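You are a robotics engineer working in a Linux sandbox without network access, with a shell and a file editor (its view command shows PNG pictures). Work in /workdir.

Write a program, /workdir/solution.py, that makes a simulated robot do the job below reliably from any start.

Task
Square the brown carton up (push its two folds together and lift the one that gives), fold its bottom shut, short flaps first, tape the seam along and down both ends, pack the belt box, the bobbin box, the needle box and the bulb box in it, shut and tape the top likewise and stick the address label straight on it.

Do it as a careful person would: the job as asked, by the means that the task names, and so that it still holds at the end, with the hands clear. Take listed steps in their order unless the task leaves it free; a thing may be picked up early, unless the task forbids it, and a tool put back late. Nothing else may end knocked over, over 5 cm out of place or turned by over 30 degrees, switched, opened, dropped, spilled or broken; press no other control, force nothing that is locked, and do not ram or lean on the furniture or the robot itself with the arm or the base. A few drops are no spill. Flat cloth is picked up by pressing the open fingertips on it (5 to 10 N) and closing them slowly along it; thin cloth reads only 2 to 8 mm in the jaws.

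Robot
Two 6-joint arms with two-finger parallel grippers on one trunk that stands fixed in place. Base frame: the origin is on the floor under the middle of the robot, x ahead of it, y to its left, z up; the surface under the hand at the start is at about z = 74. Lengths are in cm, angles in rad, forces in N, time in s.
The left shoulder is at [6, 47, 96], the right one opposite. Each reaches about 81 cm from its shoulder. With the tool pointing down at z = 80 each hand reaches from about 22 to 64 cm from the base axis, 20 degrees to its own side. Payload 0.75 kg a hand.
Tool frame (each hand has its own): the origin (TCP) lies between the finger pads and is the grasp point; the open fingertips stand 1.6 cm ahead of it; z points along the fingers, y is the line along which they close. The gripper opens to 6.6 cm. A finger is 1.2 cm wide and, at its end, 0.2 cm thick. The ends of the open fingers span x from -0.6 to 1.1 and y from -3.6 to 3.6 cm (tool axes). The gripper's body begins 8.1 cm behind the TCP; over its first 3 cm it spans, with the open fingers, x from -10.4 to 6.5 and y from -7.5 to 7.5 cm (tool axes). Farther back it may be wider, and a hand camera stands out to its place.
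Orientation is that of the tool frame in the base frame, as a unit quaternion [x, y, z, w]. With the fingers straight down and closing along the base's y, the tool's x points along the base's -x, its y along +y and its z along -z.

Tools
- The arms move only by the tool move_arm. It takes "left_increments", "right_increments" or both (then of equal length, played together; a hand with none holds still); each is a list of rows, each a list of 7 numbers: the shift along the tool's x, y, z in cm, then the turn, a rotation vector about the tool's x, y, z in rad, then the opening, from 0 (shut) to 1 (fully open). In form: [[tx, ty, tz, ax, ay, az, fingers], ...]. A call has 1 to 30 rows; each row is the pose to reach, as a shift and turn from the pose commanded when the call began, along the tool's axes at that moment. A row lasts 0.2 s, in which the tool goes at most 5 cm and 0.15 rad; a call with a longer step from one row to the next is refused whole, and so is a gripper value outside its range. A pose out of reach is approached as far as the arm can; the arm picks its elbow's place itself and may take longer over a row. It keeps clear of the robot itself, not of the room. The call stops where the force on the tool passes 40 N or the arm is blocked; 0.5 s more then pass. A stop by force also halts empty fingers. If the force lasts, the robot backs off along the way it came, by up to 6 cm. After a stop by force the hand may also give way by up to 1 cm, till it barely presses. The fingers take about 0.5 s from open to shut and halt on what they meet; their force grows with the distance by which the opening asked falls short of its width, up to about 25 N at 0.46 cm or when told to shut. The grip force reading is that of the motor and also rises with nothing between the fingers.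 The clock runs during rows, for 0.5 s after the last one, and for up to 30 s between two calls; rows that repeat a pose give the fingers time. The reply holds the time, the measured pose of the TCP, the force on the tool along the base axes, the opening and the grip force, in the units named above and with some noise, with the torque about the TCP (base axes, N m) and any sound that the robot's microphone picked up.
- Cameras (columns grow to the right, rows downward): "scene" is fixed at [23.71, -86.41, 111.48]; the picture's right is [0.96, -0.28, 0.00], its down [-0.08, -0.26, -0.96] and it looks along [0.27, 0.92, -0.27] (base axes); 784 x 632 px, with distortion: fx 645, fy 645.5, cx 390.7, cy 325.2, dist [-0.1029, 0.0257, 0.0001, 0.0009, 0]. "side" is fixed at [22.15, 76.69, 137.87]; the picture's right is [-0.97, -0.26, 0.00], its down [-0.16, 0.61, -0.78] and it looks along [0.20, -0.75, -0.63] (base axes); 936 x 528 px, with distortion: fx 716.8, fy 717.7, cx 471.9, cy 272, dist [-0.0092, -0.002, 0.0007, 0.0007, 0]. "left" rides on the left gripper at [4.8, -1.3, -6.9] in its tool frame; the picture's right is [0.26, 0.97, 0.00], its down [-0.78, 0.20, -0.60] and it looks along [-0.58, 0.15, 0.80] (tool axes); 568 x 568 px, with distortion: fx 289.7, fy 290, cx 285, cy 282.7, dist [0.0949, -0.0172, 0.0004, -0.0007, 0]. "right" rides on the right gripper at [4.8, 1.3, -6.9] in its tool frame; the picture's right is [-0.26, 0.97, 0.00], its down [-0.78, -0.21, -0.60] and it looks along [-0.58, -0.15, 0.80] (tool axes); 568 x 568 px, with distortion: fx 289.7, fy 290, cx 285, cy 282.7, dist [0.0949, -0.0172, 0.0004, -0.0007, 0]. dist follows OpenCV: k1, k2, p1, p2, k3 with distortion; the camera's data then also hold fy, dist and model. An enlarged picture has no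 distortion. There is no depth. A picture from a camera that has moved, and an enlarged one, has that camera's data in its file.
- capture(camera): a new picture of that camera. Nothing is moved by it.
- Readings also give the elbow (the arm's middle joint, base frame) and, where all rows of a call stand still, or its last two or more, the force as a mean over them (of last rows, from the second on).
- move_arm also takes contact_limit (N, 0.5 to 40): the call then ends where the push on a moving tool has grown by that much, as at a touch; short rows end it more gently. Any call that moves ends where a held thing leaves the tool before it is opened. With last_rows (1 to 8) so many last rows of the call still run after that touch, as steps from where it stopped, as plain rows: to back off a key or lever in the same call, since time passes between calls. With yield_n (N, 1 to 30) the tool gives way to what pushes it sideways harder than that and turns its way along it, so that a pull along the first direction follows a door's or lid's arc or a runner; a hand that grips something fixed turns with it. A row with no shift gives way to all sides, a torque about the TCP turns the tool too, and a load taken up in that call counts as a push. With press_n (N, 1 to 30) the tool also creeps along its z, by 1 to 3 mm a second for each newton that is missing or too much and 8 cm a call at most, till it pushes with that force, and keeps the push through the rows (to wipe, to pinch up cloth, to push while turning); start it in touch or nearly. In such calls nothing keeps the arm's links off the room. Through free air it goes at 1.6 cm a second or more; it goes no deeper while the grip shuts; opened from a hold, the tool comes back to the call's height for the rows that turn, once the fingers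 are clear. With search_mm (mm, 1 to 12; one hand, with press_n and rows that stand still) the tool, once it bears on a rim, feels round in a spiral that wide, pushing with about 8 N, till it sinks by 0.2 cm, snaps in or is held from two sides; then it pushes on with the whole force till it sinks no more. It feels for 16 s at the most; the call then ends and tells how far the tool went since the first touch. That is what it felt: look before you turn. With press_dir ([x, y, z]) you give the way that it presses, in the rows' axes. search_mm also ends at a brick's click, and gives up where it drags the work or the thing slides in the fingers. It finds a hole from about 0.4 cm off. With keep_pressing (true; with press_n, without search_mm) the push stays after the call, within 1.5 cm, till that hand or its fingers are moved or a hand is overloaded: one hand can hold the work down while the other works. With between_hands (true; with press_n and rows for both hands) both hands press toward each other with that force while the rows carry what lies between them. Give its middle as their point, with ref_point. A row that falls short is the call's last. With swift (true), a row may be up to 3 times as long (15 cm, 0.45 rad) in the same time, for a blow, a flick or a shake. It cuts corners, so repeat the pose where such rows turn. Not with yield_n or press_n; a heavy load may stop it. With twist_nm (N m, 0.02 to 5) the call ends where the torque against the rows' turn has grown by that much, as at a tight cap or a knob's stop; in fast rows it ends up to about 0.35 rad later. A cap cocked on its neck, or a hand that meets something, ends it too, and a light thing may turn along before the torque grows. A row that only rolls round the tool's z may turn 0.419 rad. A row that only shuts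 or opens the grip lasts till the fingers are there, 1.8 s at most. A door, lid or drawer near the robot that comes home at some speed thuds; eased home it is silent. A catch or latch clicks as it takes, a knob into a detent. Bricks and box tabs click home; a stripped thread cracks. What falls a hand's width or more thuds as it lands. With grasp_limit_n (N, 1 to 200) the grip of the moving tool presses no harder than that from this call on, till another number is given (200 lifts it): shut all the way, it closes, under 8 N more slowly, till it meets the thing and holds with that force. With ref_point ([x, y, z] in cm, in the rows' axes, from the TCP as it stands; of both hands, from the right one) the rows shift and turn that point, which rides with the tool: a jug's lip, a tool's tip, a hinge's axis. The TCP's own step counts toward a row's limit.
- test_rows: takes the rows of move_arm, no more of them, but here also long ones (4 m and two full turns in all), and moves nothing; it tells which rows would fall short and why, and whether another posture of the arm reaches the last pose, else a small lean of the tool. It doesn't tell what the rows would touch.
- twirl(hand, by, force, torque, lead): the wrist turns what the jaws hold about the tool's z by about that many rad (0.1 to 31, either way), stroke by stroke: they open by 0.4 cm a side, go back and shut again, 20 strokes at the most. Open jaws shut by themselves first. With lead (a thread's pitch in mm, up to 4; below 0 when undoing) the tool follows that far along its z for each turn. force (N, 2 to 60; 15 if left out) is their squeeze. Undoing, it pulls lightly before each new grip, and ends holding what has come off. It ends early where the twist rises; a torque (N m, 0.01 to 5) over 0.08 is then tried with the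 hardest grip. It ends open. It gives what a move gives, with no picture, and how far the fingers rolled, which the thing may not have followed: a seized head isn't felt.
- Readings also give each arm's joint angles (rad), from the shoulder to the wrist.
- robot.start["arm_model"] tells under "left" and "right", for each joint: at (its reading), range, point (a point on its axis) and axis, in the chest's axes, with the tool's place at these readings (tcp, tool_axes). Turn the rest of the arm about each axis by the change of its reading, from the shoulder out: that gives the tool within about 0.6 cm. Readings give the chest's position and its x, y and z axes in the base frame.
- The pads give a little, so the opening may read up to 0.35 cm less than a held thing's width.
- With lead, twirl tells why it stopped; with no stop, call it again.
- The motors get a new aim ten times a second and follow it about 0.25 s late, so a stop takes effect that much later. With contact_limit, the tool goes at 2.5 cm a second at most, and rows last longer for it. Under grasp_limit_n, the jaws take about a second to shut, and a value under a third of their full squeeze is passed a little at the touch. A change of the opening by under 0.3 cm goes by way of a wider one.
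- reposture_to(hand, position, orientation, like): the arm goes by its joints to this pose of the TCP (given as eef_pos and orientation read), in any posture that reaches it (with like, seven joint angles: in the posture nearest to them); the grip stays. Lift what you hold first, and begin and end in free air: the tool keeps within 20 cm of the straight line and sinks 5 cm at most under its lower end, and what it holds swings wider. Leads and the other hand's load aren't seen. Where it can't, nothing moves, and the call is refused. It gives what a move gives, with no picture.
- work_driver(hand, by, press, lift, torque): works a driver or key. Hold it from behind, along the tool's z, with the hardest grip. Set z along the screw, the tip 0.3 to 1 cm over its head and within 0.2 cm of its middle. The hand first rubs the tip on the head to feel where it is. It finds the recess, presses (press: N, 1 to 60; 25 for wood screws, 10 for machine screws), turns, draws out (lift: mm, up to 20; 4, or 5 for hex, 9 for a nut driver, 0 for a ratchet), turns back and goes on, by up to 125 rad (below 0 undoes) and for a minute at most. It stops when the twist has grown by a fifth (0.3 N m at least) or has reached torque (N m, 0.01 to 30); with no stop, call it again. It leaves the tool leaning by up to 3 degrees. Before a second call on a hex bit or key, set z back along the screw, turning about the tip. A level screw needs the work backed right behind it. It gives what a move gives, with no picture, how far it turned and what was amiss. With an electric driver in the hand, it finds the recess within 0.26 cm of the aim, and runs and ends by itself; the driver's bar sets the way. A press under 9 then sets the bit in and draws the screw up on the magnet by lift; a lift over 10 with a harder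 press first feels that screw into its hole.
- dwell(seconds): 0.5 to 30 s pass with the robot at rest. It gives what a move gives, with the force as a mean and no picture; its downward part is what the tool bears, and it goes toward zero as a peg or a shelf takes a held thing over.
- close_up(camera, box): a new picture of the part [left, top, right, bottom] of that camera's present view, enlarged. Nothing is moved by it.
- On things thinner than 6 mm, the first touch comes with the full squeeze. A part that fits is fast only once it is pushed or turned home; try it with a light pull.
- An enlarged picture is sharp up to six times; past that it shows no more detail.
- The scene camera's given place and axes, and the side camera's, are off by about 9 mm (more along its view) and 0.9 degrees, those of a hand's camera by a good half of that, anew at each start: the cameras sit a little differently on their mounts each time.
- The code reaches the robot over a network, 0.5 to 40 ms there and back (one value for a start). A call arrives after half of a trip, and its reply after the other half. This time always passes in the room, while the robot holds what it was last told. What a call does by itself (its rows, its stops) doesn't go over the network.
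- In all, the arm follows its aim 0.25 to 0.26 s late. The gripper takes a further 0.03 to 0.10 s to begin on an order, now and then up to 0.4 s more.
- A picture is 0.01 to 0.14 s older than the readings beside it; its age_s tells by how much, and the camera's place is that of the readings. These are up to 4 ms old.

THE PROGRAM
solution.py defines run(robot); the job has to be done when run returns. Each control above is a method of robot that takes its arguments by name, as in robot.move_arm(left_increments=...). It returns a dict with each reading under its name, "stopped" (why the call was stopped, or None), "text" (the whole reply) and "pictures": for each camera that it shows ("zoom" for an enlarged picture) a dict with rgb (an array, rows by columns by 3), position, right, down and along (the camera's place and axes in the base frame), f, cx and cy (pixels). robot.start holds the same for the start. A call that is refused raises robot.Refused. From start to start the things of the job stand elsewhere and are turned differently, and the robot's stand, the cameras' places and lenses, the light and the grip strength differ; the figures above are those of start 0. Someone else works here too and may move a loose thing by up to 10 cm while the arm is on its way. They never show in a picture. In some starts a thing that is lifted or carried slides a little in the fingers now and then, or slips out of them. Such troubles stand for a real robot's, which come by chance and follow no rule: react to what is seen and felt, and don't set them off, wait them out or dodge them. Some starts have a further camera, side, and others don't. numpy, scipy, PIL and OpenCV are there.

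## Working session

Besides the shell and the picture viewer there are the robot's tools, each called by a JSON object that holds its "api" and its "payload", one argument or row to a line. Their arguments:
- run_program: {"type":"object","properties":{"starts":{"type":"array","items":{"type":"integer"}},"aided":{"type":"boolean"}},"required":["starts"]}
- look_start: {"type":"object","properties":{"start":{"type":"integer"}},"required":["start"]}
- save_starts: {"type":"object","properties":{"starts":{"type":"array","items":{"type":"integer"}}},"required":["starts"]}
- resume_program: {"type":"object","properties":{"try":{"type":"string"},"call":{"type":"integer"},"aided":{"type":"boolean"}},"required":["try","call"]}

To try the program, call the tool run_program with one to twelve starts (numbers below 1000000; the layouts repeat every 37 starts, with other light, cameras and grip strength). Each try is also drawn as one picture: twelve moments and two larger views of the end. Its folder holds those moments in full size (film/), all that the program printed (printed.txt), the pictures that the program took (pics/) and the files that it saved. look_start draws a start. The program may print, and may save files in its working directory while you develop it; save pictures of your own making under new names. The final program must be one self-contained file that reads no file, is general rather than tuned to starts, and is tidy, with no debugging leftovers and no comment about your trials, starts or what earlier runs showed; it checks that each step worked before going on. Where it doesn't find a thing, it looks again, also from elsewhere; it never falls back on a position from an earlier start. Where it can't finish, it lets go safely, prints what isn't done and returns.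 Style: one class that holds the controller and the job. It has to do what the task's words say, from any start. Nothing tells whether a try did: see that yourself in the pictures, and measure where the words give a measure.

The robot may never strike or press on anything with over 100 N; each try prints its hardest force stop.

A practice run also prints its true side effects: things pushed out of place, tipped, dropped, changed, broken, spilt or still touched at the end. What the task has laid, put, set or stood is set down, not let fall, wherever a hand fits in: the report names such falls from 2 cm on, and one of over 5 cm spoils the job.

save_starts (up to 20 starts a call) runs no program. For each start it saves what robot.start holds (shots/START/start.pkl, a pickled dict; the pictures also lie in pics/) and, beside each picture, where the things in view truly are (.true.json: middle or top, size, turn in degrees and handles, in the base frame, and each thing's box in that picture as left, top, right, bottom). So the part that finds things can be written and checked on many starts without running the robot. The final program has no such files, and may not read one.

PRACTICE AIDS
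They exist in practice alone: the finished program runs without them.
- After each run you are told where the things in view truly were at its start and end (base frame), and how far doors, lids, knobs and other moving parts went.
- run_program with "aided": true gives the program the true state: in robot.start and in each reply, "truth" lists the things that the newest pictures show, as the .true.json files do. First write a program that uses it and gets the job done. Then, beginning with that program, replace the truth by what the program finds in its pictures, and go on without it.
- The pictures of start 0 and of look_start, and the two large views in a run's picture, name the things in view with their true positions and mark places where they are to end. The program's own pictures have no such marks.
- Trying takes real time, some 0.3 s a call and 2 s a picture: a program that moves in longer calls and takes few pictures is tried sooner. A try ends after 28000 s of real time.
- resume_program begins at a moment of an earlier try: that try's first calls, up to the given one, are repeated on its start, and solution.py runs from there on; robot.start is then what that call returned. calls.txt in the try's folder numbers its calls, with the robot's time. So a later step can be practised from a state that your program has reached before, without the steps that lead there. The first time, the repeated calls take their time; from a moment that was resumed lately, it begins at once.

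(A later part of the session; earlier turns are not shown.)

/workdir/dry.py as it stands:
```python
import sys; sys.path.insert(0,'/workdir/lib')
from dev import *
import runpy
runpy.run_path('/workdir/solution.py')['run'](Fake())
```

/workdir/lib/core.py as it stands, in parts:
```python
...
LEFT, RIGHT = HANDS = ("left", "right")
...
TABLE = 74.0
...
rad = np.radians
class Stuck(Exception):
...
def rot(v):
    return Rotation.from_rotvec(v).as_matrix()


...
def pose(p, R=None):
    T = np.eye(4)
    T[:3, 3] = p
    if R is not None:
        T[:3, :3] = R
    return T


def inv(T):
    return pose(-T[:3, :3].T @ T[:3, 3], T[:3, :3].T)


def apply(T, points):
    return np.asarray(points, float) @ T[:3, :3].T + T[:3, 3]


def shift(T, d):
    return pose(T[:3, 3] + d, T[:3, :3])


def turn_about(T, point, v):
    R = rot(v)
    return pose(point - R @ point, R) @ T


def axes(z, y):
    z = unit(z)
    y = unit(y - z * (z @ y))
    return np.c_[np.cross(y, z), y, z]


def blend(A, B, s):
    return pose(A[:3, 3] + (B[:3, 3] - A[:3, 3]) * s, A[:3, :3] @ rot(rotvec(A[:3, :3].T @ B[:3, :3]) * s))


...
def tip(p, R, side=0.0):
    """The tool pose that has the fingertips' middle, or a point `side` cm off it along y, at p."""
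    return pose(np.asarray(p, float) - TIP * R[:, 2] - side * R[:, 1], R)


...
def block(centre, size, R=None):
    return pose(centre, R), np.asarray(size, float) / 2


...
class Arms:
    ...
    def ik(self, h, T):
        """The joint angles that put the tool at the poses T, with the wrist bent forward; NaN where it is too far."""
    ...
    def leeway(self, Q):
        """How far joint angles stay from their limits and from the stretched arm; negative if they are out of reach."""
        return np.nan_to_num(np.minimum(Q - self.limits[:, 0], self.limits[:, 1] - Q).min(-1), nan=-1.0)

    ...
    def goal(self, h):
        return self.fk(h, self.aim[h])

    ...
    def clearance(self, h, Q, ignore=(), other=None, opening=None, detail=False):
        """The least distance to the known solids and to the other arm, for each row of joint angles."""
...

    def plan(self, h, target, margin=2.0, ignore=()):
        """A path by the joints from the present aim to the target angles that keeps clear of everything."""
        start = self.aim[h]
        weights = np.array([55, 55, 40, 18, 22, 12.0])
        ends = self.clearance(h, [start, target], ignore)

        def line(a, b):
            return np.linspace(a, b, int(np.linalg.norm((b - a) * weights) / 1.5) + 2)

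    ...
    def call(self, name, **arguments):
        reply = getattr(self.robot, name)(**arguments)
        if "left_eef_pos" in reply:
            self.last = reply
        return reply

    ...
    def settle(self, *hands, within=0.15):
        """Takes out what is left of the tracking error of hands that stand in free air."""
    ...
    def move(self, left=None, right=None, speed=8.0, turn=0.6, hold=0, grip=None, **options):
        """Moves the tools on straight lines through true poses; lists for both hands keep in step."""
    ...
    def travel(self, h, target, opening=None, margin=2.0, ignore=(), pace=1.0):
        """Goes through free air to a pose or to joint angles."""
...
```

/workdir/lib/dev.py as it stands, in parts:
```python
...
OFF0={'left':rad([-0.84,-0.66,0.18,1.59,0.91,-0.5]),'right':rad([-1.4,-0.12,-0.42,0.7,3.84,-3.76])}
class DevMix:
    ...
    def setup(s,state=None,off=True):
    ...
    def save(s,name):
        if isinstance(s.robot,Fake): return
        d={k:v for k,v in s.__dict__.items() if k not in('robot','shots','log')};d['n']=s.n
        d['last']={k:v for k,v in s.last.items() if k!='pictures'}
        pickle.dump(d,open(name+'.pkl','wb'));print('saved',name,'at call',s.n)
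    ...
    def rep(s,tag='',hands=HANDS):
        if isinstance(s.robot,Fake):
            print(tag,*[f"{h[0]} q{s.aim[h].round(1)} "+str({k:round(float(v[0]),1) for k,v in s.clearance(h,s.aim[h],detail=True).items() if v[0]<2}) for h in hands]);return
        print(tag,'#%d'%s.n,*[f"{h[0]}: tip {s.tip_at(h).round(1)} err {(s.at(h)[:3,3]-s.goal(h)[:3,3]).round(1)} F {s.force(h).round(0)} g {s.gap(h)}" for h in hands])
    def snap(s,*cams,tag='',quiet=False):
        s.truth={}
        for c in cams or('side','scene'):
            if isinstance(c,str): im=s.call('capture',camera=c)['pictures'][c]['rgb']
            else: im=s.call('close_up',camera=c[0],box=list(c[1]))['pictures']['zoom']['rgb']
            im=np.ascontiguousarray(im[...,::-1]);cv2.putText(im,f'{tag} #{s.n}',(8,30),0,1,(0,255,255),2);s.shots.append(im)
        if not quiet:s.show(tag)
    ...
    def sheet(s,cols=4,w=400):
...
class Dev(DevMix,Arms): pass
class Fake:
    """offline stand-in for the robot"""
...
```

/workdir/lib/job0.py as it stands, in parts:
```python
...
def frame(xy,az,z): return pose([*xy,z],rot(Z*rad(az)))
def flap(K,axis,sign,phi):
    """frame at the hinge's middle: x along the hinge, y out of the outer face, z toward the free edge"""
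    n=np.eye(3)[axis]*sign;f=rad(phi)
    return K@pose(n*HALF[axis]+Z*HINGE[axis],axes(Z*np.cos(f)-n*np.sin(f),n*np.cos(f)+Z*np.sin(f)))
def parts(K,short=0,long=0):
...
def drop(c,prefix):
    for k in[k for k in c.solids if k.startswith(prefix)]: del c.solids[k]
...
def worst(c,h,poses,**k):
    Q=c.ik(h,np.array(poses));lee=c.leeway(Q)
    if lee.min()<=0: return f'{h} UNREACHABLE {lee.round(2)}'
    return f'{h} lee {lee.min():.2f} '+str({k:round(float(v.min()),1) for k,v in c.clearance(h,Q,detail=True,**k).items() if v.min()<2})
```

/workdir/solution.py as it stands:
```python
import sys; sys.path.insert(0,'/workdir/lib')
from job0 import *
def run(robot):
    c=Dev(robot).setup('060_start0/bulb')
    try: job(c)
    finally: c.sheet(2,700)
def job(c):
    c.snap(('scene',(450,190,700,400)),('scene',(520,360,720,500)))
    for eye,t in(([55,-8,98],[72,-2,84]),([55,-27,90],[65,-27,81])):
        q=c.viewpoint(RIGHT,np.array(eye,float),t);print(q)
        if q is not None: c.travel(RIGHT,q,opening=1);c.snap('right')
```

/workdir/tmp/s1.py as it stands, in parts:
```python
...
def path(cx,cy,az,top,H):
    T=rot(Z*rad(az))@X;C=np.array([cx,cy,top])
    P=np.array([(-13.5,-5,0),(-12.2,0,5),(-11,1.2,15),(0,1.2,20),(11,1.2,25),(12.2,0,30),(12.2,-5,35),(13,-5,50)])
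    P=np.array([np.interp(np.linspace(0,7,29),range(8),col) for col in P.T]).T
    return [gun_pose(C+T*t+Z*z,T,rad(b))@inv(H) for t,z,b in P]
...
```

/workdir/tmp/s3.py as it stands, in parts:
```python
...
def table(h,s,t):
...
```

View /workdir/tmp/m.png

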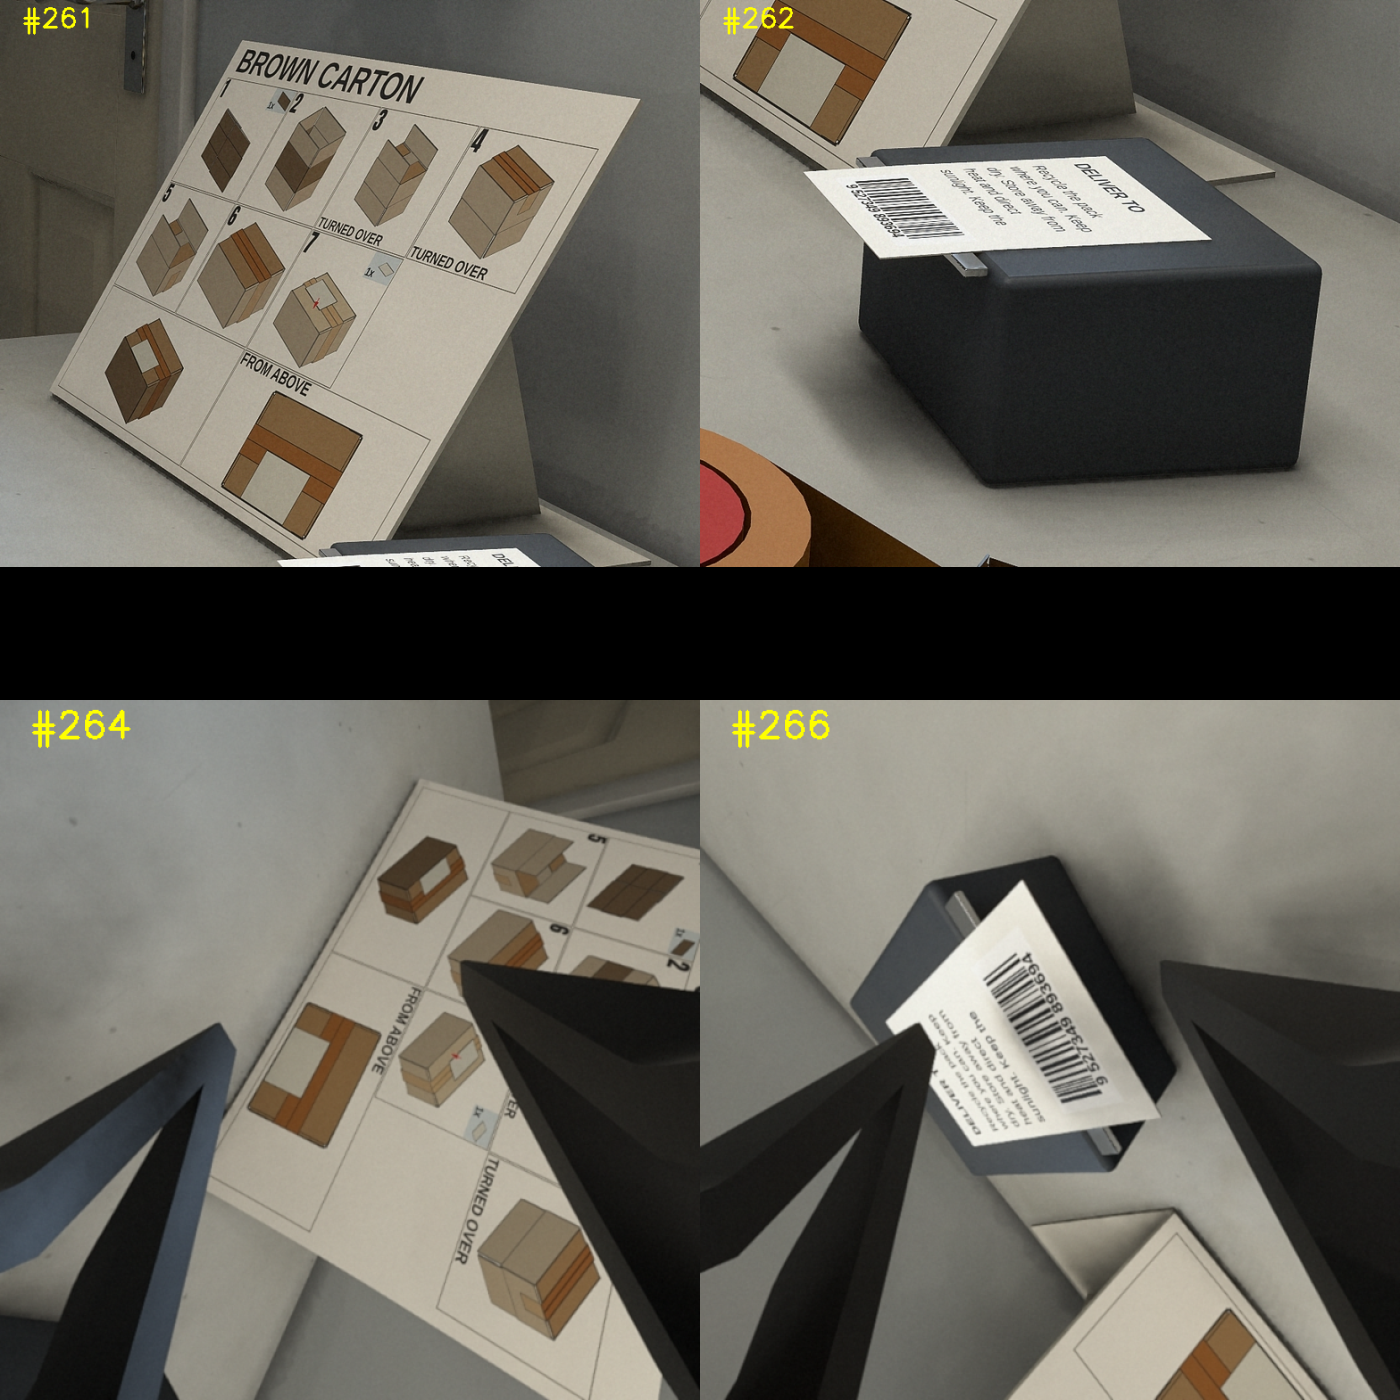

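```bash
cd /workdir
cat > tmp/o1.py <<'E'
import sys; sys.path.insert(0,'/workdir/lib')
from job0 import *
import itertools
c=Dev(Fake()).setup()
def W(K,h,phi,lam,mu,off,flip):
    s=1 if h==LEFT else -1
    r=np.interp(phi,[0,90,135],[6.3,5,4])
    R=K[:3,:3]@axes(-Z-X*s*np.tan(rad(lam))+Y*s*np.tan(rad(mu)),X*s*flip)
    return tip(apply(flap(K,0,s,phi),[0,.3,r])+K[:3,1]*s*off,R)
for z in(86.6,79.3):
  K=frame((40,-7),152,z);drop(c,'carton');c.solids.update(parts(K,0,0 if z>80 else -10))
  for h in HANDS:
    for flip in(1,-1):
      print(z,h,flip)
      for phi in(0,30,60,90,120,155):
        L=list(itertools.product(range(0,46,5) if phi<130 else(0,5),range(-10,46,5),(-1.5,0,1.5,3)))
        Q=c.ik(h,np.array([W(K,h,phi,*l,flip) for l in L]));lee=c.leeway(Q);Q=np.nan_to_num(Q)
        cl=c.clearance(h,Q,ignore=('arm','carton flap 0','carton wall 0'),opening=0)
        sc=np.minimum(np.minimum(lee*6,cl),2.5)-.1*np.abs([l[2] for l in L]);i=np.argmax(sc)
        print('  ',phi,L[i],round(lee[i],2),round(cl[i],1),Q[i].round(1))
E
python tmp/o1.py; sed -n '/^def job/,$p' runs/044_start0/solution.py
```

```text
86.6 left 1
   0 (0, 10, 0) 0.47 5.3 [1.1 0.6 0.9 0.1 1.5 2.1]
   30 (0, 20, 0) 0.48 3.8 [1.  0.6 0.9 0.3 1.4 2. ]
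   60 (5, 15, 0) 0.43 3.2 [1.  0.7 0.9 0.2 1.4 2.1]
   90 (10, 0, -1.5) 0.39 2.5 [ 1.1  0.7  0.9 -0.1  1.4  2.2]
   120 (30, -5, -1.5) 0.45 1.6 [ 1.2  0.6  1.4 -0.5  0.9  2.5]
   155 (0, -5, -1.5) 0.28 1.0 [ 1.1  0.8  0.8 -0.1  1.5  2.2]
86.6 left -1
   0 (0, 10, 0) 0.47 5.3 [ 1.1  0.6  0.9  0.1  1.5 -1. ]
   30 (0, 20, 0) 0.48 3.1 [ 1.   0.6  0.9  0.3  1.4 -1.1]
   60 (15, 0, 0) 0.44 2.8 [ 1.1  0.7  0.9 -0.2  1.3 -0.9]
   90 (15, 10, 3) 0.43 2.8 [ 1.1  0.7  1.  -0.   1.2 -0.9]
   120 (45, -5, 0) 0.54 1.9 [ 1.3  0.5  1.5 -0.9  0.7 -0.2]
   155 (0, 15, 3) 0.36 1.3 [ 1.1  0.8  1.   0.2  1.3 -1.1]
86.6 right 1
   0 (0, 30, 0) 0.45 3.3 [0.6 0.4 1.4 0.3 1.  2.5]
   30 (10, 25, 0) 0.46 3.1 [0.6 0.5 1.3 0.4 1.1 2.5]
   60 (15, 20, 0) 0.44 2.5 [0.6 0.5 1.2 0.4 1.2 2.5]
   90 (20, 5, 0) 0.29 1.7 [0.6 0.8 0.8 0.3 1.6 2.7]
   120 (30, 10, -1.5) 0.34 1.4 [0.5 0.8 1.  0.5 1.6 2.5]
   155 (0, -5, -1.5) 0.19 1.0 [ 0.7  0.8  0.9 -0.   1.5  2.8]
86.6 right -1
   0 (0, 10, 0) 0.45 5.3 [ 0.6  0.6  0.8  0.1  1.5 -0.4]
   30 (0, 5, 0) 0.43 5.1 [ 0.7  0.7  0.8  0.   1.6 -0.4]
   60 (0, 5, 0) 0.49 2.9 [ 0.7  0.6  1.   0.   1.5 -0.3]
   90 (0, 10, 3) 0.44 2.9 [ 0.8  0.7  1.   0.1  1.3 -0.3]
   120 (0, 10, 3) 0.41 1.8 [ 0.7  0.7  1.   0.1  1.3 -0.4]
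   155 (0, 15, 3) 0.44 1.3 [ 0.7  0.7  1.1  0.1  1.1 -0.4]
79.3 left 1
   0 (0, 5, 0) 0.45 7.0 [1.1 0.7 1.  0.1 1.4 2.2]
   30 (0, 20, 0) 0.45 4.8 [1.  0.7 1.1 0.3 1.2 2. ]
   60 (5, 20, 0) 0.42 2.9 [1.  0.7 1.1 0.3 1.1 2. ]
   90 (25, -5, -1.5) 0.44 2.7 [ 1.2  0.7  1.3 -0.4  0.9  2.4]
   120 (15, -10, -1.5) 0.31 2.0 [ 1.2  0.8  1.1 -0.3  1.2  2.3]
   155 (0, -5, 0) 0.18 1.0 [ 1.1  0.9  0.9 -0.1  1.4  2.2]
79.3 left -1
   0 (0, 5, 0) 0.45 6.5 [ 1.1  0.7  1.   0.1  1.4 -1. ]
   30 (0, 20, 0) 0.45 3.1 [ 1.   0.7  1.1  0.3  1.2 -1.2]
   60 (15, 5, 0) 0.44 2.8 [ 1.1  0.7  1.2 -0.1  1.  -0.9]
   90 (20, 10, 1.5) 0.44 2.6 [ 1.1  0.7  1.3 -0.1  0.8 -0.9]
   120 (15, 15, 3) 0.4 2.3 [ 1.1  0.7  1.3  0.1  0.8 -1. ]
   155 (0, 20, 3) 0.31 1.7 [ 1.   0.8  1.2  0.4  1.  -1.2]
79.3 right 1
   0 (0, 25, 0) 0.44 4.9 [0.6 0.5 1.4 0.3 0.9 2.5]
   30 (0, 30, 0) 0.48 3.6 [0.6 0.4 1.6 0.4 0.7 2.5]
   60 (10, 20, 0) 0.47 2.6 [0.6 0.6 1.4 0.4 1.  2.5]
   90 (10, 5, 0) 0.28 1.8 [0.7 0.8 1.1 0.2 1.3 2.7]
   120 (35, 25, 0) 0.3 1.2 [0.5 0.8 1.2 0.8 1.2 2.1]
   155 (0, -5, 0) 0.17 1.0 [ 0.7  0.9  0.9 -0.   1.4  2.8]
79.3 right -1
   0 (0, 10, 0) 0.47 5.7 [ 0.6  0.7  1.1  0.1  1.3 -0.5]
   30 (0, 5, 0) 0.44 5.5 [ 0.7  0.7  1.   0.   1.3 -0.4]
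   60 (0, 5, 0) 0.45 3.5 [ 0.7  0.7  1.1  0.   1.2 -0.4]
   90 (0, 10, 1.5) 0.43 2.6 [ 0.7  0.7  1.2  0.1  1.1 -0.4]
   120 (0, 10, 1.5) 0.39 2.3 [ 0.7  0.7  1.2  0.1  1.  -0.4]
   155 (0, 20, 3) 0.39 1.7 [ 0.7  0.7  1.3  0.2  0.8 -0.5]
def job(c):
    u,v,A,B=lying(c,((46.6,-8.1),7));B=B-v*3
    RRf=lambda a:axes(-Z*np.cos(a)+u*np.sin(a),-v)
    wall=lambda O,th,r,out:O+r*(-u*np.cos(rad(th))+Z*np.sin(rad(th)))+out*(u*np.sin(rad(th))+Z*np.cos(rad(th)))
    W=lambda th:tip(wall(B,th,12.5,.3),RRf(.45))
    def go(*t,**k): c.move(right=[W(x) for x in t],speed=8,**k)
    go(105,120,130);c.call('dwell',seconds=20);go(120,110,95,80)
    c.solids.pop('carton',0)
    c.move(left=shift(c.goal(LEFT),Z*3-X*1),right=shift(c.goal(RIGHT),Z*8-Y*3),speed=12)
    u,v,A,B=lying(c,((47.0,-7.7),9));M=(A+B)/2
    c.solids['carton']=block(M+Z*7.4,[25.3,22.3,15.3],np.c_[v,u,Z])
    c.solids['tray']=block([42,27,76],[30,20,4]);c.solids['gun']=block([43,-39,77],[31,13,6])
    c.travel(LEFT,tip([30,28,98],axes(-Z+X*.5-Y*.3,Y)),opening=1,margin=1);c.save('square')
    way=[Kof(M[:2]+([39,-5]-M[:2])*s,9*(1-s),90*s,.2) for s in np.linspace(0,1,10)]+[Kof((39,-5),0,90,-.5)]
    R=axes([np.sin(.26),0,np.cos(.26)],-Y);G=lambda d:tip([0,7.5,-12.65+d],R)
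    c.travel(RIGHT,way[0]@G(-2),opening=.6,margin=1);c.settle(RIGHT)
    c.move(right=way[0]@G(3),speed=5);c.move(grip={RIGHT:0},hold=2)
    c.move(right=[k@G(3) for k in way[1:]],turn=.5)
    c.move(grip={RIGHT:.4},hold=1);c.move(right=shift(c.goal(RIGHT),Z*5-Y*3));c.snap('scene');c.shots=[];tr(c,'','left bottom flap','right bottom flap');c.save('stand')
    t=c.truth.get('brown carton',{'centre':[31.7,-5,0],'yaw':-90});n=rot(Z*rad(t['yaw']+90))@X;ctr=np.array(t['centre'],float)+n*7.6;ctr[2]=91.3;a=np.cross(Z,n)
    c.solids['carton']=block(ctr-Z*4.8,[15.3,22.5,25.2])
    def W(h,phi,r,out=.3):
        s=1 if h==RIGHT else -1;f=rad(phi);m=a*s;lam=rad(np.interp(phi,[0,90,135],[45,30,12]))
        return tip(ctr-m*11+n*.5+r*(np.sin(f)*m+np.cos(f)*Z)+out*(np.sin(f)*Z-np.cos(f)*m),axes(-Z+m*np.tan(lam)+n*.15,a))
    for h in HANDS: c.travel(h,W(h,0,6.3,2),opening=0,margin=1)
    c.settle(*HANDS);c.rep('in');c.save('in')
    r=lambda f:np.interp(f,[0,90,135],[6.3,5,4])
    def go(*fs,out=.3): c.move(**{h:[W(h,f,r(f),out) for f in fs] for h in HANDS},speed=5,hold=2)
    for fs in((10,),(20,),(30,45),(60,75,90)):
        go(*fs);c.rep(fs);c.snap(SC,tag=str(fs[-1]))
    c.save('h90');c.snap(SD)
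```

```bash
cd /workdir; python - <<'E'
import re
s=open('lib/core.py').read()
s=s.replace('''    def plan(self, h, target''','''    def rate(self, h, way, ignore=(), opening=None):
        """How roomy a way through some poses is, in cm; nearness to the joints' limits counts like nearness to a solid."""
        Q = self.ik(h, way)
        leeway = self.leeway(Q).min()
        if leeway <= 0 or (len(Q) > 1 and np.abs(np.diff(Q, axis=0)).max() > 1.5):
            return -99.0
        return min(8 * leeway, self.clearance(h, Q, ignore, opening=opening).min())

    def choose(self, h, ways, ignore=(), opening=None, enough=2.0):
        """The roomiest of several ways; of those with enough room, the first."""
        rates = [min(self.rate(h, way, ignore, opening), enough) for way in ways]
        if max(rates) < -1.0:
            raise Stuck(f"the {h} hand has no room to work")
        return ways[int(np.argmax(rates))]

    def plan(self, h, target''')
open('lib/core.py','w').write(s)
E
cat > lib/job.py <<'E'
from core import *

SHORT, LONG = 0, 1
HALF = np.array([11.17, 7.67])
HINGE = (4.7, 5.1)
FLAP, BOARD = 7.5, 0.35
TOP = 5.3
UPSIDE_DOWN, UPRIGHT = 86.6, 79.3
OWN = {LEFT: 1, RIGHT: -1}
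ROLLER = np.array([13.9, -5.3, 0.1])
GUN_SPHERES = np.array([(-13.5, -1.7, 0, 2), (-10, -1.7, 0, 2), (3.4, 0.2, 0, 6), (13.9, -5.3, 1.5, 1.7),
                        (13.9, -5.3, -1.5, 1.7), (10.5, -3, 0, 3)])
GUN_SAG = 46
LABEL = np.array([11.4, 7.6])


def frame(xy, azimuth, z):
    return pose([xy[0], xy[1], z], rot(Z * rad(azimuth)))


def heading(T):
    return np.degrees(np.arctan2(T[1, 0], T[0, 0]))


def lean(azimuth, pitch, roll=0):
    """Tool axes that point toward an azimuth, pitch degrees below level; the housing is on top at roll 0."""
    return rot(Z * rad(azimuth)) @ rot(Y * rad(pitch + 90)) @ rot(Z * rad(roll))


def flap(K, kind, sign, angle):
    """The frame in the middle of an upper flap's hinge: x along it, y out of the outer face, z toward the free edge."""
    n, f = np.eye(3)[kind] * sign, rad(angle)
    return K @ pose(n * HALF[kind] + Z * HINGE[kind], axes(Z * np.cos(f) - n * np.sin(f), n * np.cos(f) + Z * np.sin(f)))


def carton_solids(K, short, long):
    solids = {}
    for kind, name in ((SHORT, "short"), (LONG, "long")):
        for sign in (-1, 1):
            width, wall, F = 2 * HALF[1 - kind], flap(K, kind, sign, 0), flap(K, kind, sign, (short, long)[kind])
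            depth = wall[2, 3] - TABLE
            solids[f"carton {name} wall {sign}"] = block(apply(wall, [0, 0, -depth / 2]), [width, BOARD, depth], wall[:3, :3])
            solids[f"carton {name} flap {sign}"] = block(apply(F, [0, 0, FLAP / 2]), [width, BOARD, FLAP], F[:3, :3])
    return solids


def gun_solids(G):
    return {"gun roll": block(apply(G, [3.4, 0.2, 0]), [10.8, 10.8, 5.8], G[:3, :3]),
            "gun head": block(apply(G, [11.5, -3.5, 0]), [7.5, 6.5, 5.8], G[:3, :3]),
            "gun handle": block(apply(G, [-8.7, -1.9, -0.5]), [13, 3.4, 4.0], G[:3, :3])}


def gun_pose(roller, along, angle):
    """The gun's pose with its roller at a point; at angle 0 the roller is lowest, then it swings forward under the roll."""
    b = rad(angle)
    x, y = -Z * np.cos(b) - along * np.sin(b), -along * np.cos(b) + Z * np.sin(b)
    R = np.c_[x, y, np.cross(x, y)]
    return pose(roller - R @ ROLLER, R)


class Job(Arms):
    def forget(self, prefix):
        self.solids = {name: solid for name, solid in self.solids.items() if not name.startswith(prefix)}

    def note_carton(self, K, short=0, long=0):
        self.forget("carton")
        self.solids.update(carton_solids(K, short, long))

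    def park(self, h):
        self.travel(h, tip([36, 26 * OWN[h], 103], lean(-45 * OWN[h], 70)), opening=1)

    def slide(self, K, goal):
        """Takes the open carton by its two short flaps and moves it over the table."""
        steps = [shift(blend(K, goal, s), Z * z) for s, z in ((0, 0), (0, 0.8), (0.33, 0.8), (0.67, 0.8), (1, 0.8), (1, -0.2))]
        ways = {}
        for h, s in OWN.items():
            grips = [tip([s * HALF[SHORT], 0, HINGE[SHORT] + 5], axes(-Z + Y * s * np.tan(rad(slant)), X * roll))
                     for slant in (10, 20, 30, 40, 50) for roll in (-s, s)]
            ways[h] = self.choose(h, [[shift(K @ G, Z * 4.5)] + [k @ G for k in steps] for G in grips], ("carton", "arm"))
        for h in HANDS:
            self.travel(h, ways[h][0], opening=0.6, margin=1.5)
        self.settle(*HANDS)
        self.move(**{h: ways[h][1] for h in HANDS}, speed=6)
        self.move(grip={LEFT: 0, RIGHT: 0}, hold=2, grasp_limit_n=200)
        self.mark("pinched")
        self.move(**{h: ways[h][2:] for h in HANDS}, speed=6, turn=0.4)
        self.move(grip={LEFT: 0.5, RIGHT: 0.5}, hold=1)
        self.move(**{h: shift(ways[h][-1], Z * 5) for h in HANDS})

    def fold_short_flaps(self, K):
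        """Presses both short flaps deep into the carton and holds them there, so that they spring back to level."""
        def push(h, angle, gap=0.3):
            s = OWN[h]
            inward = np.interp(angle, [0, 90, 150], [20, 25, 0] if h == LEFT else [5, 8, 0])
            slant, across = np.interp(angle, [0, 150], [10, 17]), np.interp(angle, [0, 150], [0, 2.7])
            point = apply(flap(K, SHORT, s, angle), [0, gap, np.interp(angle, [0, 90, 135], [6.3, 5, 4])])
            R = K[:3, :3] @ axes(-Z - X * s * np.tan(rad(inward)) + Y * s * np.tan(rad(slant)), -X * s)
            return tip(point + K[:3, 1] * s * across, R)

        for h in HANDS:
            self.travel(h, push(h, 0, 2.2), opening=0, margin=1.2)
        self.settle(*HANDS)
        self.move(**{h: [push(h, a) for a in (0, 15, 30, 45, 60, 75, 90)] + [push(h, a, 0) for a in (105, 120, 135, 145, 155)]
                     for h in HANDS}, speed=6, hold=1)
        self.mark("short 155")
        self.call("dwell", seconds=20)
        self.move(**{h: [push(h, a, 1) for a in (135, 120, 100, 75)] + [shift(push(h, 60, 1), Z * 6)] for h in HANDS})

    def long_flap_tip(self, K, h, angle, gap=0.3):
        point = apply(flap(K, LONG, -OWN[h], angle), [0, gap, np.interp(angle, [0, 90], [6.3, 5])])
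        return tip(point, lean(-90, 30) if h == LEFT else lean(90, 40))

    def fold_long_flaps(self, K, start):
        """Shuts both long flaps; the left fingertips stay on the seam and keep them down."""
        for h in HANDS:
            self.travel(h, self.long_flap_tip(K, h, start, 2), opening=0, margin=1.2)
        self.settle(*HANDS)
        self.move(**{h: [self.long_flap_tip(K, h, a) for a in np.linspace(start, 90, 8)] for h in HANDS}, speed=6, hold=2)
        self.mark("long 90")
        self.call("dwell", seconds=15)
        left, right = (self.goal(h)[:3, :3] for h in HANDS)
        self.move(left=tip(apply(K, [2, 1.3, TOP]), left), right=tip(apply(K, [0, 5.5, TOP + 0.1]), right), speed=4)
        self.move(left=tip(apply(K, [2, 1.3, TOP - 1.3]), left), right=tip(apply(K, [0, 9, TOP + 6]), right), hold=2)

    def gun_grip(self, G):
        return G @ tip([-6.2, -1.9, -2.3], axes(-Z + X * 0.05, -Y))

    def take_gun(self, G):
        """Lifts the gun by its handle; it swings down in the jaws till the handle's end rests against the palm."""
        P = self.gun_grip(G)
        self.travel(RIGHT, shift(P, Z * 8), opening=0.8)
        self.settle(RIGHT)
        self.move(right=P, hold=1)
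        self.move(grip={RIGHT: 0}, hold=4, grasp_limit_n=200)
        self.forget("gun")
        self.move(right=shift(P, Z * 22), speed=6, hold=5)
        held = inv(P) @ turn_about(G, P[:3, 3], G[:3, 1] * rad(GUN_SAG))
        self.load[RIGHT] = np.c_[apply(held, GUN_SPHERES[:, :3]), GUN_SPHERES[:, 3]]
        return held

    def return_gun(self, G):
        P, head = self.gun_grip(G), apply(G, [15, -5.3, -2.9])
        arc = [pose(turn_about(P, head, G[:3, 1] * rad(a))[:3, 3], P[:3, :3]) for a in np.linspace(GUN_SAG, 0, 6)]
        self.travel(RIGHT, shift(arc[0], Z * 3), pace=0.6, margin=1)
        self.settle(RIGHT)
        self.move(right=arc, speed=5, hold=1)
        self.move(grip={RIGHT: 0.8}, hold=2)
        self.load[RIGHT] = np.zeros((0, 4))
        self.move(right=shift(P, Z * 10))
        self.solids.update(gun_solids(G))

    def tape(self, K, held):
        """Rolls the tape up the far end, along the seam and down the near end, and pulls it over the blade."""
        along, top = K[:3, 0], apply(K, [0, 0, TOP])

        def roll(*points, speed=4):
            self.move(right=[gun_pose(top + along * t + Z * z, along, b) @ inv(held) for t, z, b in points], speed=speed, hold=1)

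        self.travel(RIGHT, gun_pose(top - along * 16 - Z * 3, along, 0) @ inv(held), pace=0.6, margin=1)
        self.settle(RIGHT)
        roll((-13, -6, 0), (-9, -6, 0))
        self.mark("wall")
        roll((-9, -1, 0), (-9, 0, 3), (-9, 0.3, 5), (-8, 0, 10), (-6, 0, 15))
        self.mark("edge")
        holding = self.goal(LEFT)
        aside = tip(apply(K, [-1, -6, TOP - 1.3]), holding[:3, :3])
        self.move(left=[shift(holding, Z * 2.5), shift(aside, Z * 2.5), aside])
        roll((0, 0, 25), (10, 0, 45))
        self.mark("top")
        roll((10.7, -0.3, 52), (9.5, -1.2, 58), (7.5, -2, 60), (7.5, -6, 60))
        self.mark("down")
        roll((11, -6.5, 50), (12, -8, 30), (18, -8, 30))
        self.mark("cut")
        roll((18, 6, 30), speed=8)
        self.move(left=shift(self.goal(LEFT), Z * 6))
E
cat > lib/dj.py <<'E'
from dev import DevMix,Fake,OFF0,pickle
from job import *
SC=('scene',(160,160,560,500));SD=('side',(400,100,760,400))
class DJ(DevMix,Job):
    cams=(SC,);only=None
    def mark(s,tag):
        s.rep(tag)
        if s.only is None or tag in s.only: s.snap(*s.cams,tag=tag)
    def true_carton(s,default):
        if isinstance(s.robot,Fake): return default
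        s.truth={};s.call('capture',camera='scene');t=s.truth
        yaw=t['brown carton']['yaw'];n=rot(Z*rad(yaw+90))@X;p=np.array(t['brown carton']['centre'],float)
        ctr=p+n*7.67*np.sign(n@(default[:3,3]-p))
        K=frame(ctr,yaw%180 if yaw%180>60 else yaw%180+180,default[2,3]);print('carton',K[:3,3],heading(K));return K
    def worst(c,h,poses,**k):
        Q=c.ik(h,np.array(poses));lee=c.leeway(Q)
        if lee.min()<=0: return f'{h} UNREACHABLE {lee.round(2)}'
        return f'{h} lee {lee.min():.2f} '+str({k:round(float(v.min()),1) for k,v in c.clearance(h,Q,detail=True,**k).items() if v.min()<2})
E
python - <<'E'
import sys; sys.path.insert(0,'/workdir/lib')
from dj import *
c=DJ(Fake()).setup('057_start0/taped');print(c.H)
G=frame((42.5,-39),-13,76.9);P=c.gun_grip(G);print(inv(P)@turn_about(G,P[:3,3],G[:3,1]*rad(46)))
E
cat > solution.py <<'E'
import sys; sys.path.insert(0,'/workdir/lib')
from dj import *
def run(robot):
    c=DJ(robot).setup('060_start0/bulb')
    try: job(c)
    finally: c.sheet(4,400)
def job(c):
    c.forget('box');c.forget('gun');c.forget('feeder');G=frame((43.7,-38.3),-13,76.9);c.solids.update(gun_solids(G))
    c.solids['feeder']=block([68.5,-27.5,77.8],[15,12,7.6],rot(Z*rad(-11)))
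    K=c.true_carton(frame((39.8,.75),184,UPRIGHT));c.note_carton(K,0,-35)
    W=frame((40,-7),152,UPRIGHT);c.slide(K,W);c.mark('slid')
    K=c.true_carton(W);c.note_carton(K,0,-35);c.save('slid')
    c.fold_short_flaps(K);c.mark('short');K=c.true_carton(K);c.note_carton(K,90,-35);c.save('short')
    c.fold_long_flaps(K,-35);c.mark('held');c.K=K=c.true_carton(K);c.note_carton(K,90,90);c.save('held')
E
python dry.py
```

```text
[[ 0.66 -0.01  0.75  5.82]
 [-0.01 -1.    0.   -2.53]
 [ 0.75 -0.01 -0.66  4.44]
 [ 0.    0.    0.    1.  ]]
[[ 0.66 -0.    0.75  4.66]
 [-0.   -1.    0.   -1.9 ]
 [ 0.75 -0.   -0.66  4.27]
 [ 0.    0.    0.    1.  ]]
pinched l q[ 1.1  0.5  1.4  0.1  1.1 -0.4] {'carton short flap 1': -0.2} r q[ 0.6  0.9  0.9  0.9  1.  -1.4] {'carton short flap -1': -0.2, 'carton long flap 1': 0.4}
slid l q[ 1.1  0.6  1.   0.1  1.4 -1. ] {} r q[ 0.5  0.3  1.8  1.   0.5 -1.4] {}
short 155 l q[ 1.   0.8  1.1  0.3  1.  -1.1] {'carton short wall 1': 0.2, 'carton short flap 1': -1.0} r q[ 0.7  0.8  1.3  0.2  0.9 -0.5] {'carton short wall -1': 0.2, 'carton short flap -1': -1.0}
short l q[ 1.1  0.5  1.3 -0.1  0.9 -0.9] {} r q[ 0.7  0.6  1.1  0.2  1.3 -0.5] {}
long 90 l q[ 0.8  0.7  1.5  1.5  0.7 -2. ] {'carton short flap 1': 1.1, 'carton long wall -1': 0.9, 'carton long flap -1': -2.0} r q[ 0.6  0.4  1.9  1.4  0.7 -2.1] {'carton short flap -1': 1.6, 'carton long wall 1': 1.6, 'carton long flap 1': -0.6}
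held l q[ 0.8  0.8  1.5  1.7  0.6 -2.1] {'carton short wall 1': 1.3, 'carton short flap 1': -0.2, 'carton long wall -1': -0.1, 'carton long flap -1': -2.3} r q[ 0.5  0.2  2.1  1.2  0.8 -2. ] {'carton long flap 1': 0.7}
```

{"api": "resume_program", "payload": {
  "try": "060_start0",
  "call": 260,
  "aided": true
}}

```text
start 0: the program ran to its end; ended at 516 s after 35 calls; force stops 0; side effects: pk carton back top is still touched; pk carton front top is still touched; needle box was let fall 2 cm into its place; picture: runs/062_start0/film.png
truly, at the start (base frame, cm): brown carton middle [46.5, 1.4, 74.2], turned -87.0 degrees; belt box middle [52.2, 27.6, 75.9], turned -84.0 degrees; brown carton inside top [42.0, 1.1, 81.8], turned -87.0 degrees; bobbin box middle [43.8, 26.5, 75.8], turned -89.0 degrees; needle box middle [33.5, 30.6, 75.6], turned 2.0 degrees; bulb box middle [34.1, 22.1, 76.1], turned 7.0 degrees; address label middle [67.2, -27.2, 81.5], turned -101.0 degrees; brown carton back bottom flap middle [38.5, -14.1, 75.1], turned to 0.0 degrees (shut 90.0, open 0.0); brown carton right bottom flap middle [39.0, -17.6, 74.4], turned to -0.0 degrees (shut 90.0, open 0.0); brown carton back wall middle [47.3, -13.6, 75.1], turned to 178.0 degrees (shut 90.0, open 0.0); brown carton front bottom flap middle [37.6, 0.9, 74.2], turned to 0.0 degrees (shut 90.0, open 0.0); brown carton right wall middle [47.5, -17.1, 74.4], turned to 2.0 degrees (shut 90.0, open 0.0); brown carton left bottom flap middle [37.8, 4.4, 74.8], turned to 0.0 degrees (shut 90.0, open 0.0); order tray middle [42.3, 26.9, 74.6], turned -86.0 degrees; brown carton left wall middle [46.3, 4.9, 74.8], turned to 2.0 degrees (shut 90.0, open 0.0);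 brown carton back top flap middle [56.2, -13.1, 75.1], turned to 0.0 degrees (shut 90.0, open 0.0)
truly, at the end (base frame, cm): brown carton middle [37.8, -13.4, 79.2], turned 154.0 degrees; belt box middle [41.1, -7.8, 75.9], turned -118.0 degrees; brown carton inside top [41.2, -6.5, 74.8], turned 154.0 degrees; bobbin box middle [47.3, -10.5, 76.1], turned -113.0 degrees; needle box middle [34.8, -5.7, 75.9], turned -118.0 degrees; bulb box middle [41.0, -6.9, 79.1], turned -121.0 degrees; address label middle [67.2, -27.2, 81.5], turned -101.0 degrees; brown carton back top flap middle [42.4, -2.8, 84.5], turned to 87.9 degrees (shut 90.0, open 0.0); brown carton front top flap middle [39.5, -10.0, 84.3], turned to 90.3 degrees (shut 90.0, open 0.0); brown carton right top flap middle [34.4, -3.0, 83.9], turned to 90.0 degrees (shut 90.0, open 0.0); brown carton left top flap middle [47.5, -9.8, 83.9], turned to 90.0 degrees (shut 90.0, open 0.0); brown carton back wall middle [44.1, 0.7, 79.3], turned to 92.4 degrees (shut 90.0, open 0.0); brown carton right wall middle [30.9, -1.4, 79.2], turned to 87.6 degrees (shut 90.0, open 0.0); brown carton back bottom flap middle [42.4, -2.7, 74.2], turned to 89.9 degrees (shut 90.0, open 0.0); brown carton front bottom flap middle [39.5, -9.9, 74.2], turned to 89.9 degrees (shut 90.0, open 0.0); brown carton right bottom flap middle [34.4, -2.9, 74.6], turned to 89.7 degrees (shut 90.0, open 0.0)
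truly, parts that move: brown carton back bottom flap turns from 90 (shut) to 0 (open) degrees: 0 at the start, 0 to 90.1 on the way, 89.9 at the end; brown carton right bottom flap turns from 90 (shut) to 0 (open) degrees: -0 at the start, -0 to 89.8 on the way, 89.7 at the end; brown carton back wall turns from 90 (shut) to 0 (open) degrees: 178 at the start, 92.4 to 178 on the way, 92.4 at the end; brown carton front bottom flap turns from 90 (shut) to 0 (open) degrees: 0 at the start, 0 to 89.9 on the way, 89.9 at the end; brown carton right wall turns from 90 (shut) to 0 (open) degrees: 2 at the start, 2 to 87.6 on the way, 87.6 at the end; brown carton left bottom flap turns from 90 (shut) to 0 (open) degrees: 0 at the start, 0 to 89.8 on the way, 89.7 at the end; brown carton left wall turns from 90 (shut) to 0 (open) degrees: 2 at the start, 2 to 87.6 on the way, 87.6 at the end; brown carton back top flap turns from 90 (shut) to 0 (open) degrees: 0 at the start, -36 to 88.3 on the way, 87.9 at the end
carton [39.76  0.75 79.3 ] -176.00000000000003
pinched #267 l: tip [28.9 -0.  89.3] err [ 0.2 -0.   0.3] F [ 0. -0.  5.] g 0.27 r: tip [51.   1.8 88.8] err [ 0.1  0.3 -0.2] F [-2. -1.  3.] g 0.27
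   T pinched carton[40.9, -6.8, 79.2]y-176.0t90 btf:-35.9 fbf:89.7 ftf:-33.5 lbf:89.7 ltf:-0.8 lw:87.5 rbf:89.7 rtf:0.8 rw:87.5
slid #271 l: tip [30.6 -1.6 93.6] err [ 0.5  0.1 -0.2] F [-0.  0. -5.] g 3.27 r: tip [ 50.3 -12.   93.8] err [ 0.4  0.3 -0. ] F [ 0.  1. -6.] g 3.34
   T slid carton[37.0, -13.7, 79.2]y151.0t90 btf:-35.9 ftf:-33.7 lbf:89.7 lw:87.5 rbf:89.7 rtf:1 rw:87.5
carton [40.72 -6.99 79.3 ] 151.0
saved slid at call 273
short 155 #278 l: tip [32.2 -4.8 80.9] err [ 1.1 -0.1  0.5] F [-5.  9.  4.] g 0.0 r: tip [49.3 -7.6 80.8] err [-1.   1.6  0.4] F [-14.  -7.   8.] g 0.0
   T short 155 carton[37.6, -13.8, 79.3]y154.0t90 bbf:90 fbf:89.7 lbf:89.7 ltf:146.3 lw:87.5 rbf:89.7 rtf:146 rw:87.5
short #281 l: tip [34.  -4.7 92.9] err [-0.1 -0.1 -0.7] F [ 0. -0. -6.] g 0.0 r: tip [47.3 -9.1 93. ] err [ 0.   0.3 -0.6] F [ 2.  4. -5.] g 0.0
   T short carton[37.6, -13.8, 79.2]y154.0t90 btf:-35.8 ftf:-33.5 lbf:89.7 ltf:88.9 lw:87.6 rbf:89.7 rtf:89.2 rw:87.6
carton [40.96 -6.91 79.3 ] 154.0
saved short at call 283
long 90 #289 l: tip [43.  -4.4 86.3] err [0.9 0.1 1.6] F [-5.  7.  9.] g 0.0 r: tip [40.2 -8.9 85.7] err [0.4 0.4 1. ] F [-4. -4.  7.] g 0.0
   T long 90 carton[37.8, -13.4, 79.2]y154.0t90 bbf:89.8 btf:81.8 fbf:89.8 ftf:90.1 lbf:89.7 ltf:89.8 lw:87.6 rtf:89.8
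held #293 l: tip [39.6 -7.  85.5] err [1.  0.2 2.2] F [-6. 10. 14.] g 0.0 r: tip [ 37.  -14.9  90.6] err [-0.   0.1  0. ] F [ 7.  6. -4.] g 0.0
   T held carton[37.8, -13.4, 79.2]y154.0t90 bbf:89.9 btf:87.9 fbf:89.9 ftf:90.3 ltf:90 rbf:89.7 rtf:90 rw:87.6
carton [41.16 -6.51 79.3 ] 154.0
saved held at call 295
```

View /workdir/tmp/m.png

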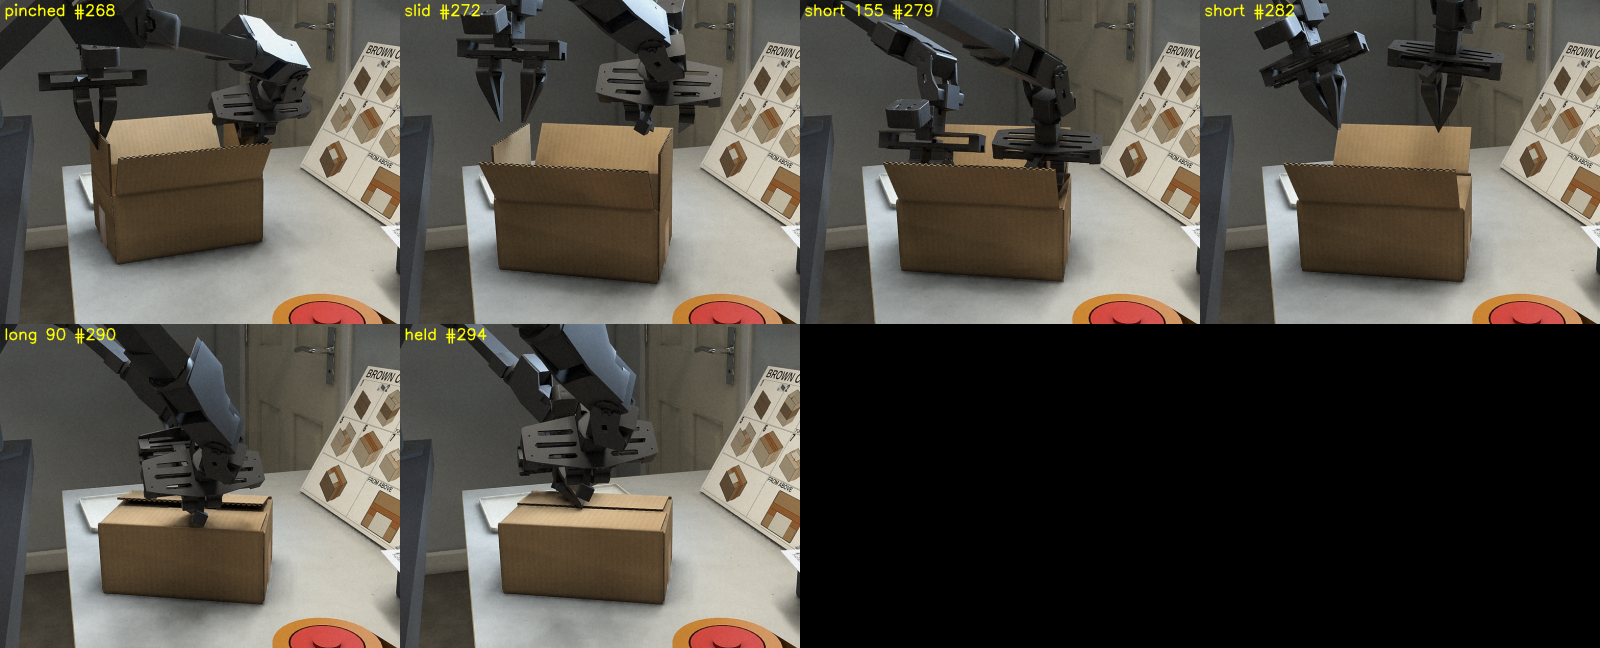

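```bash
cd /workdir
python - <<'E'
s=open('lib/job.py').read()
s=s.replace("lean(-90, 30) if h == LEFT","lean(-90, np.interp(angle, [0, 90], [30, 38])) if h == LEFT")
s=s.replace("aside = tip(apply(K, [-1, -6, TOP - 1.3]), holding[:3, :3])","aside = tip(apply(K, [-1, -6, TOP - 1.3]), lean(-90, 30))")
open('lib/job.py','w').write(s)
E
cat > solution.py <<'E'
import sys; sys.path.insert(0,'/workdir/lib')
from dj import *
def run(robot):
    c=DJ(robot).setup('062_start0/held')
    try: job(c)
    finally: c.sheet(4,400)
def job(c):
    K=c.K;G=frame((43.7,-38.3),-13,76.9);c.cams=(('scene',(160,100,600,540)),)
    c.move(left=tip(apply(K,[2,1.3,TOP-1.3]),lean(-90,38)));c.mark('38')
    H=c.take_gun(G);c.mark('gun')
    H[:3,3]=[5.82,-2.53,4.44];c.H=H
    m=c.mark
    def mark(t):
        m(t);g=c.truth.get('red tape gun');E=c.at(RIGHT)@H
        print('   roller',apply(inv(K)@E,ROLLER)-Z*TOP,'gun est',E[:3,3],'true',g and g['centre'],g and apply(inv(c.at(RIGHT)),g['centre']),c.last.get('text','').count('heard: rip'))
    c.mark=mark;c.mark('air');del c.mark;c.save('gun');c.mark=mark
    c.tape(K,H);del c.mark;c.mark('taped');c.save('taped')
    c.park(LEFT);c.return_gun(G);c.mark('back');c.K=c.true_carton(K);c.save('back')
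E
python dry.py
```

```text
Traceback (most recent call last):
  File "/workdir/dry.py", line 4, in <module>
    runpy.run_path('/workdir/solution.py')['run'](Fake())
    ~~~~~~~~~~~~~~~~~~~~~~~~~~~~~~~~~~~~~~~~~~~~~^^^^^^^^
  File "/workdir/solution.py", line 4, in run
    c=DJ(robot).setup('062_start0/held')
  File "/workdir/lib/dev.py", line 19, in setup
    s.offset=d['dq'];s.commanded=d['cmd'];s.aim=d['q'];s.opening=d['open'];s.n=d['n'];s.last=d['last']
             ~^^^^^^
KeyError: 'dq'
```

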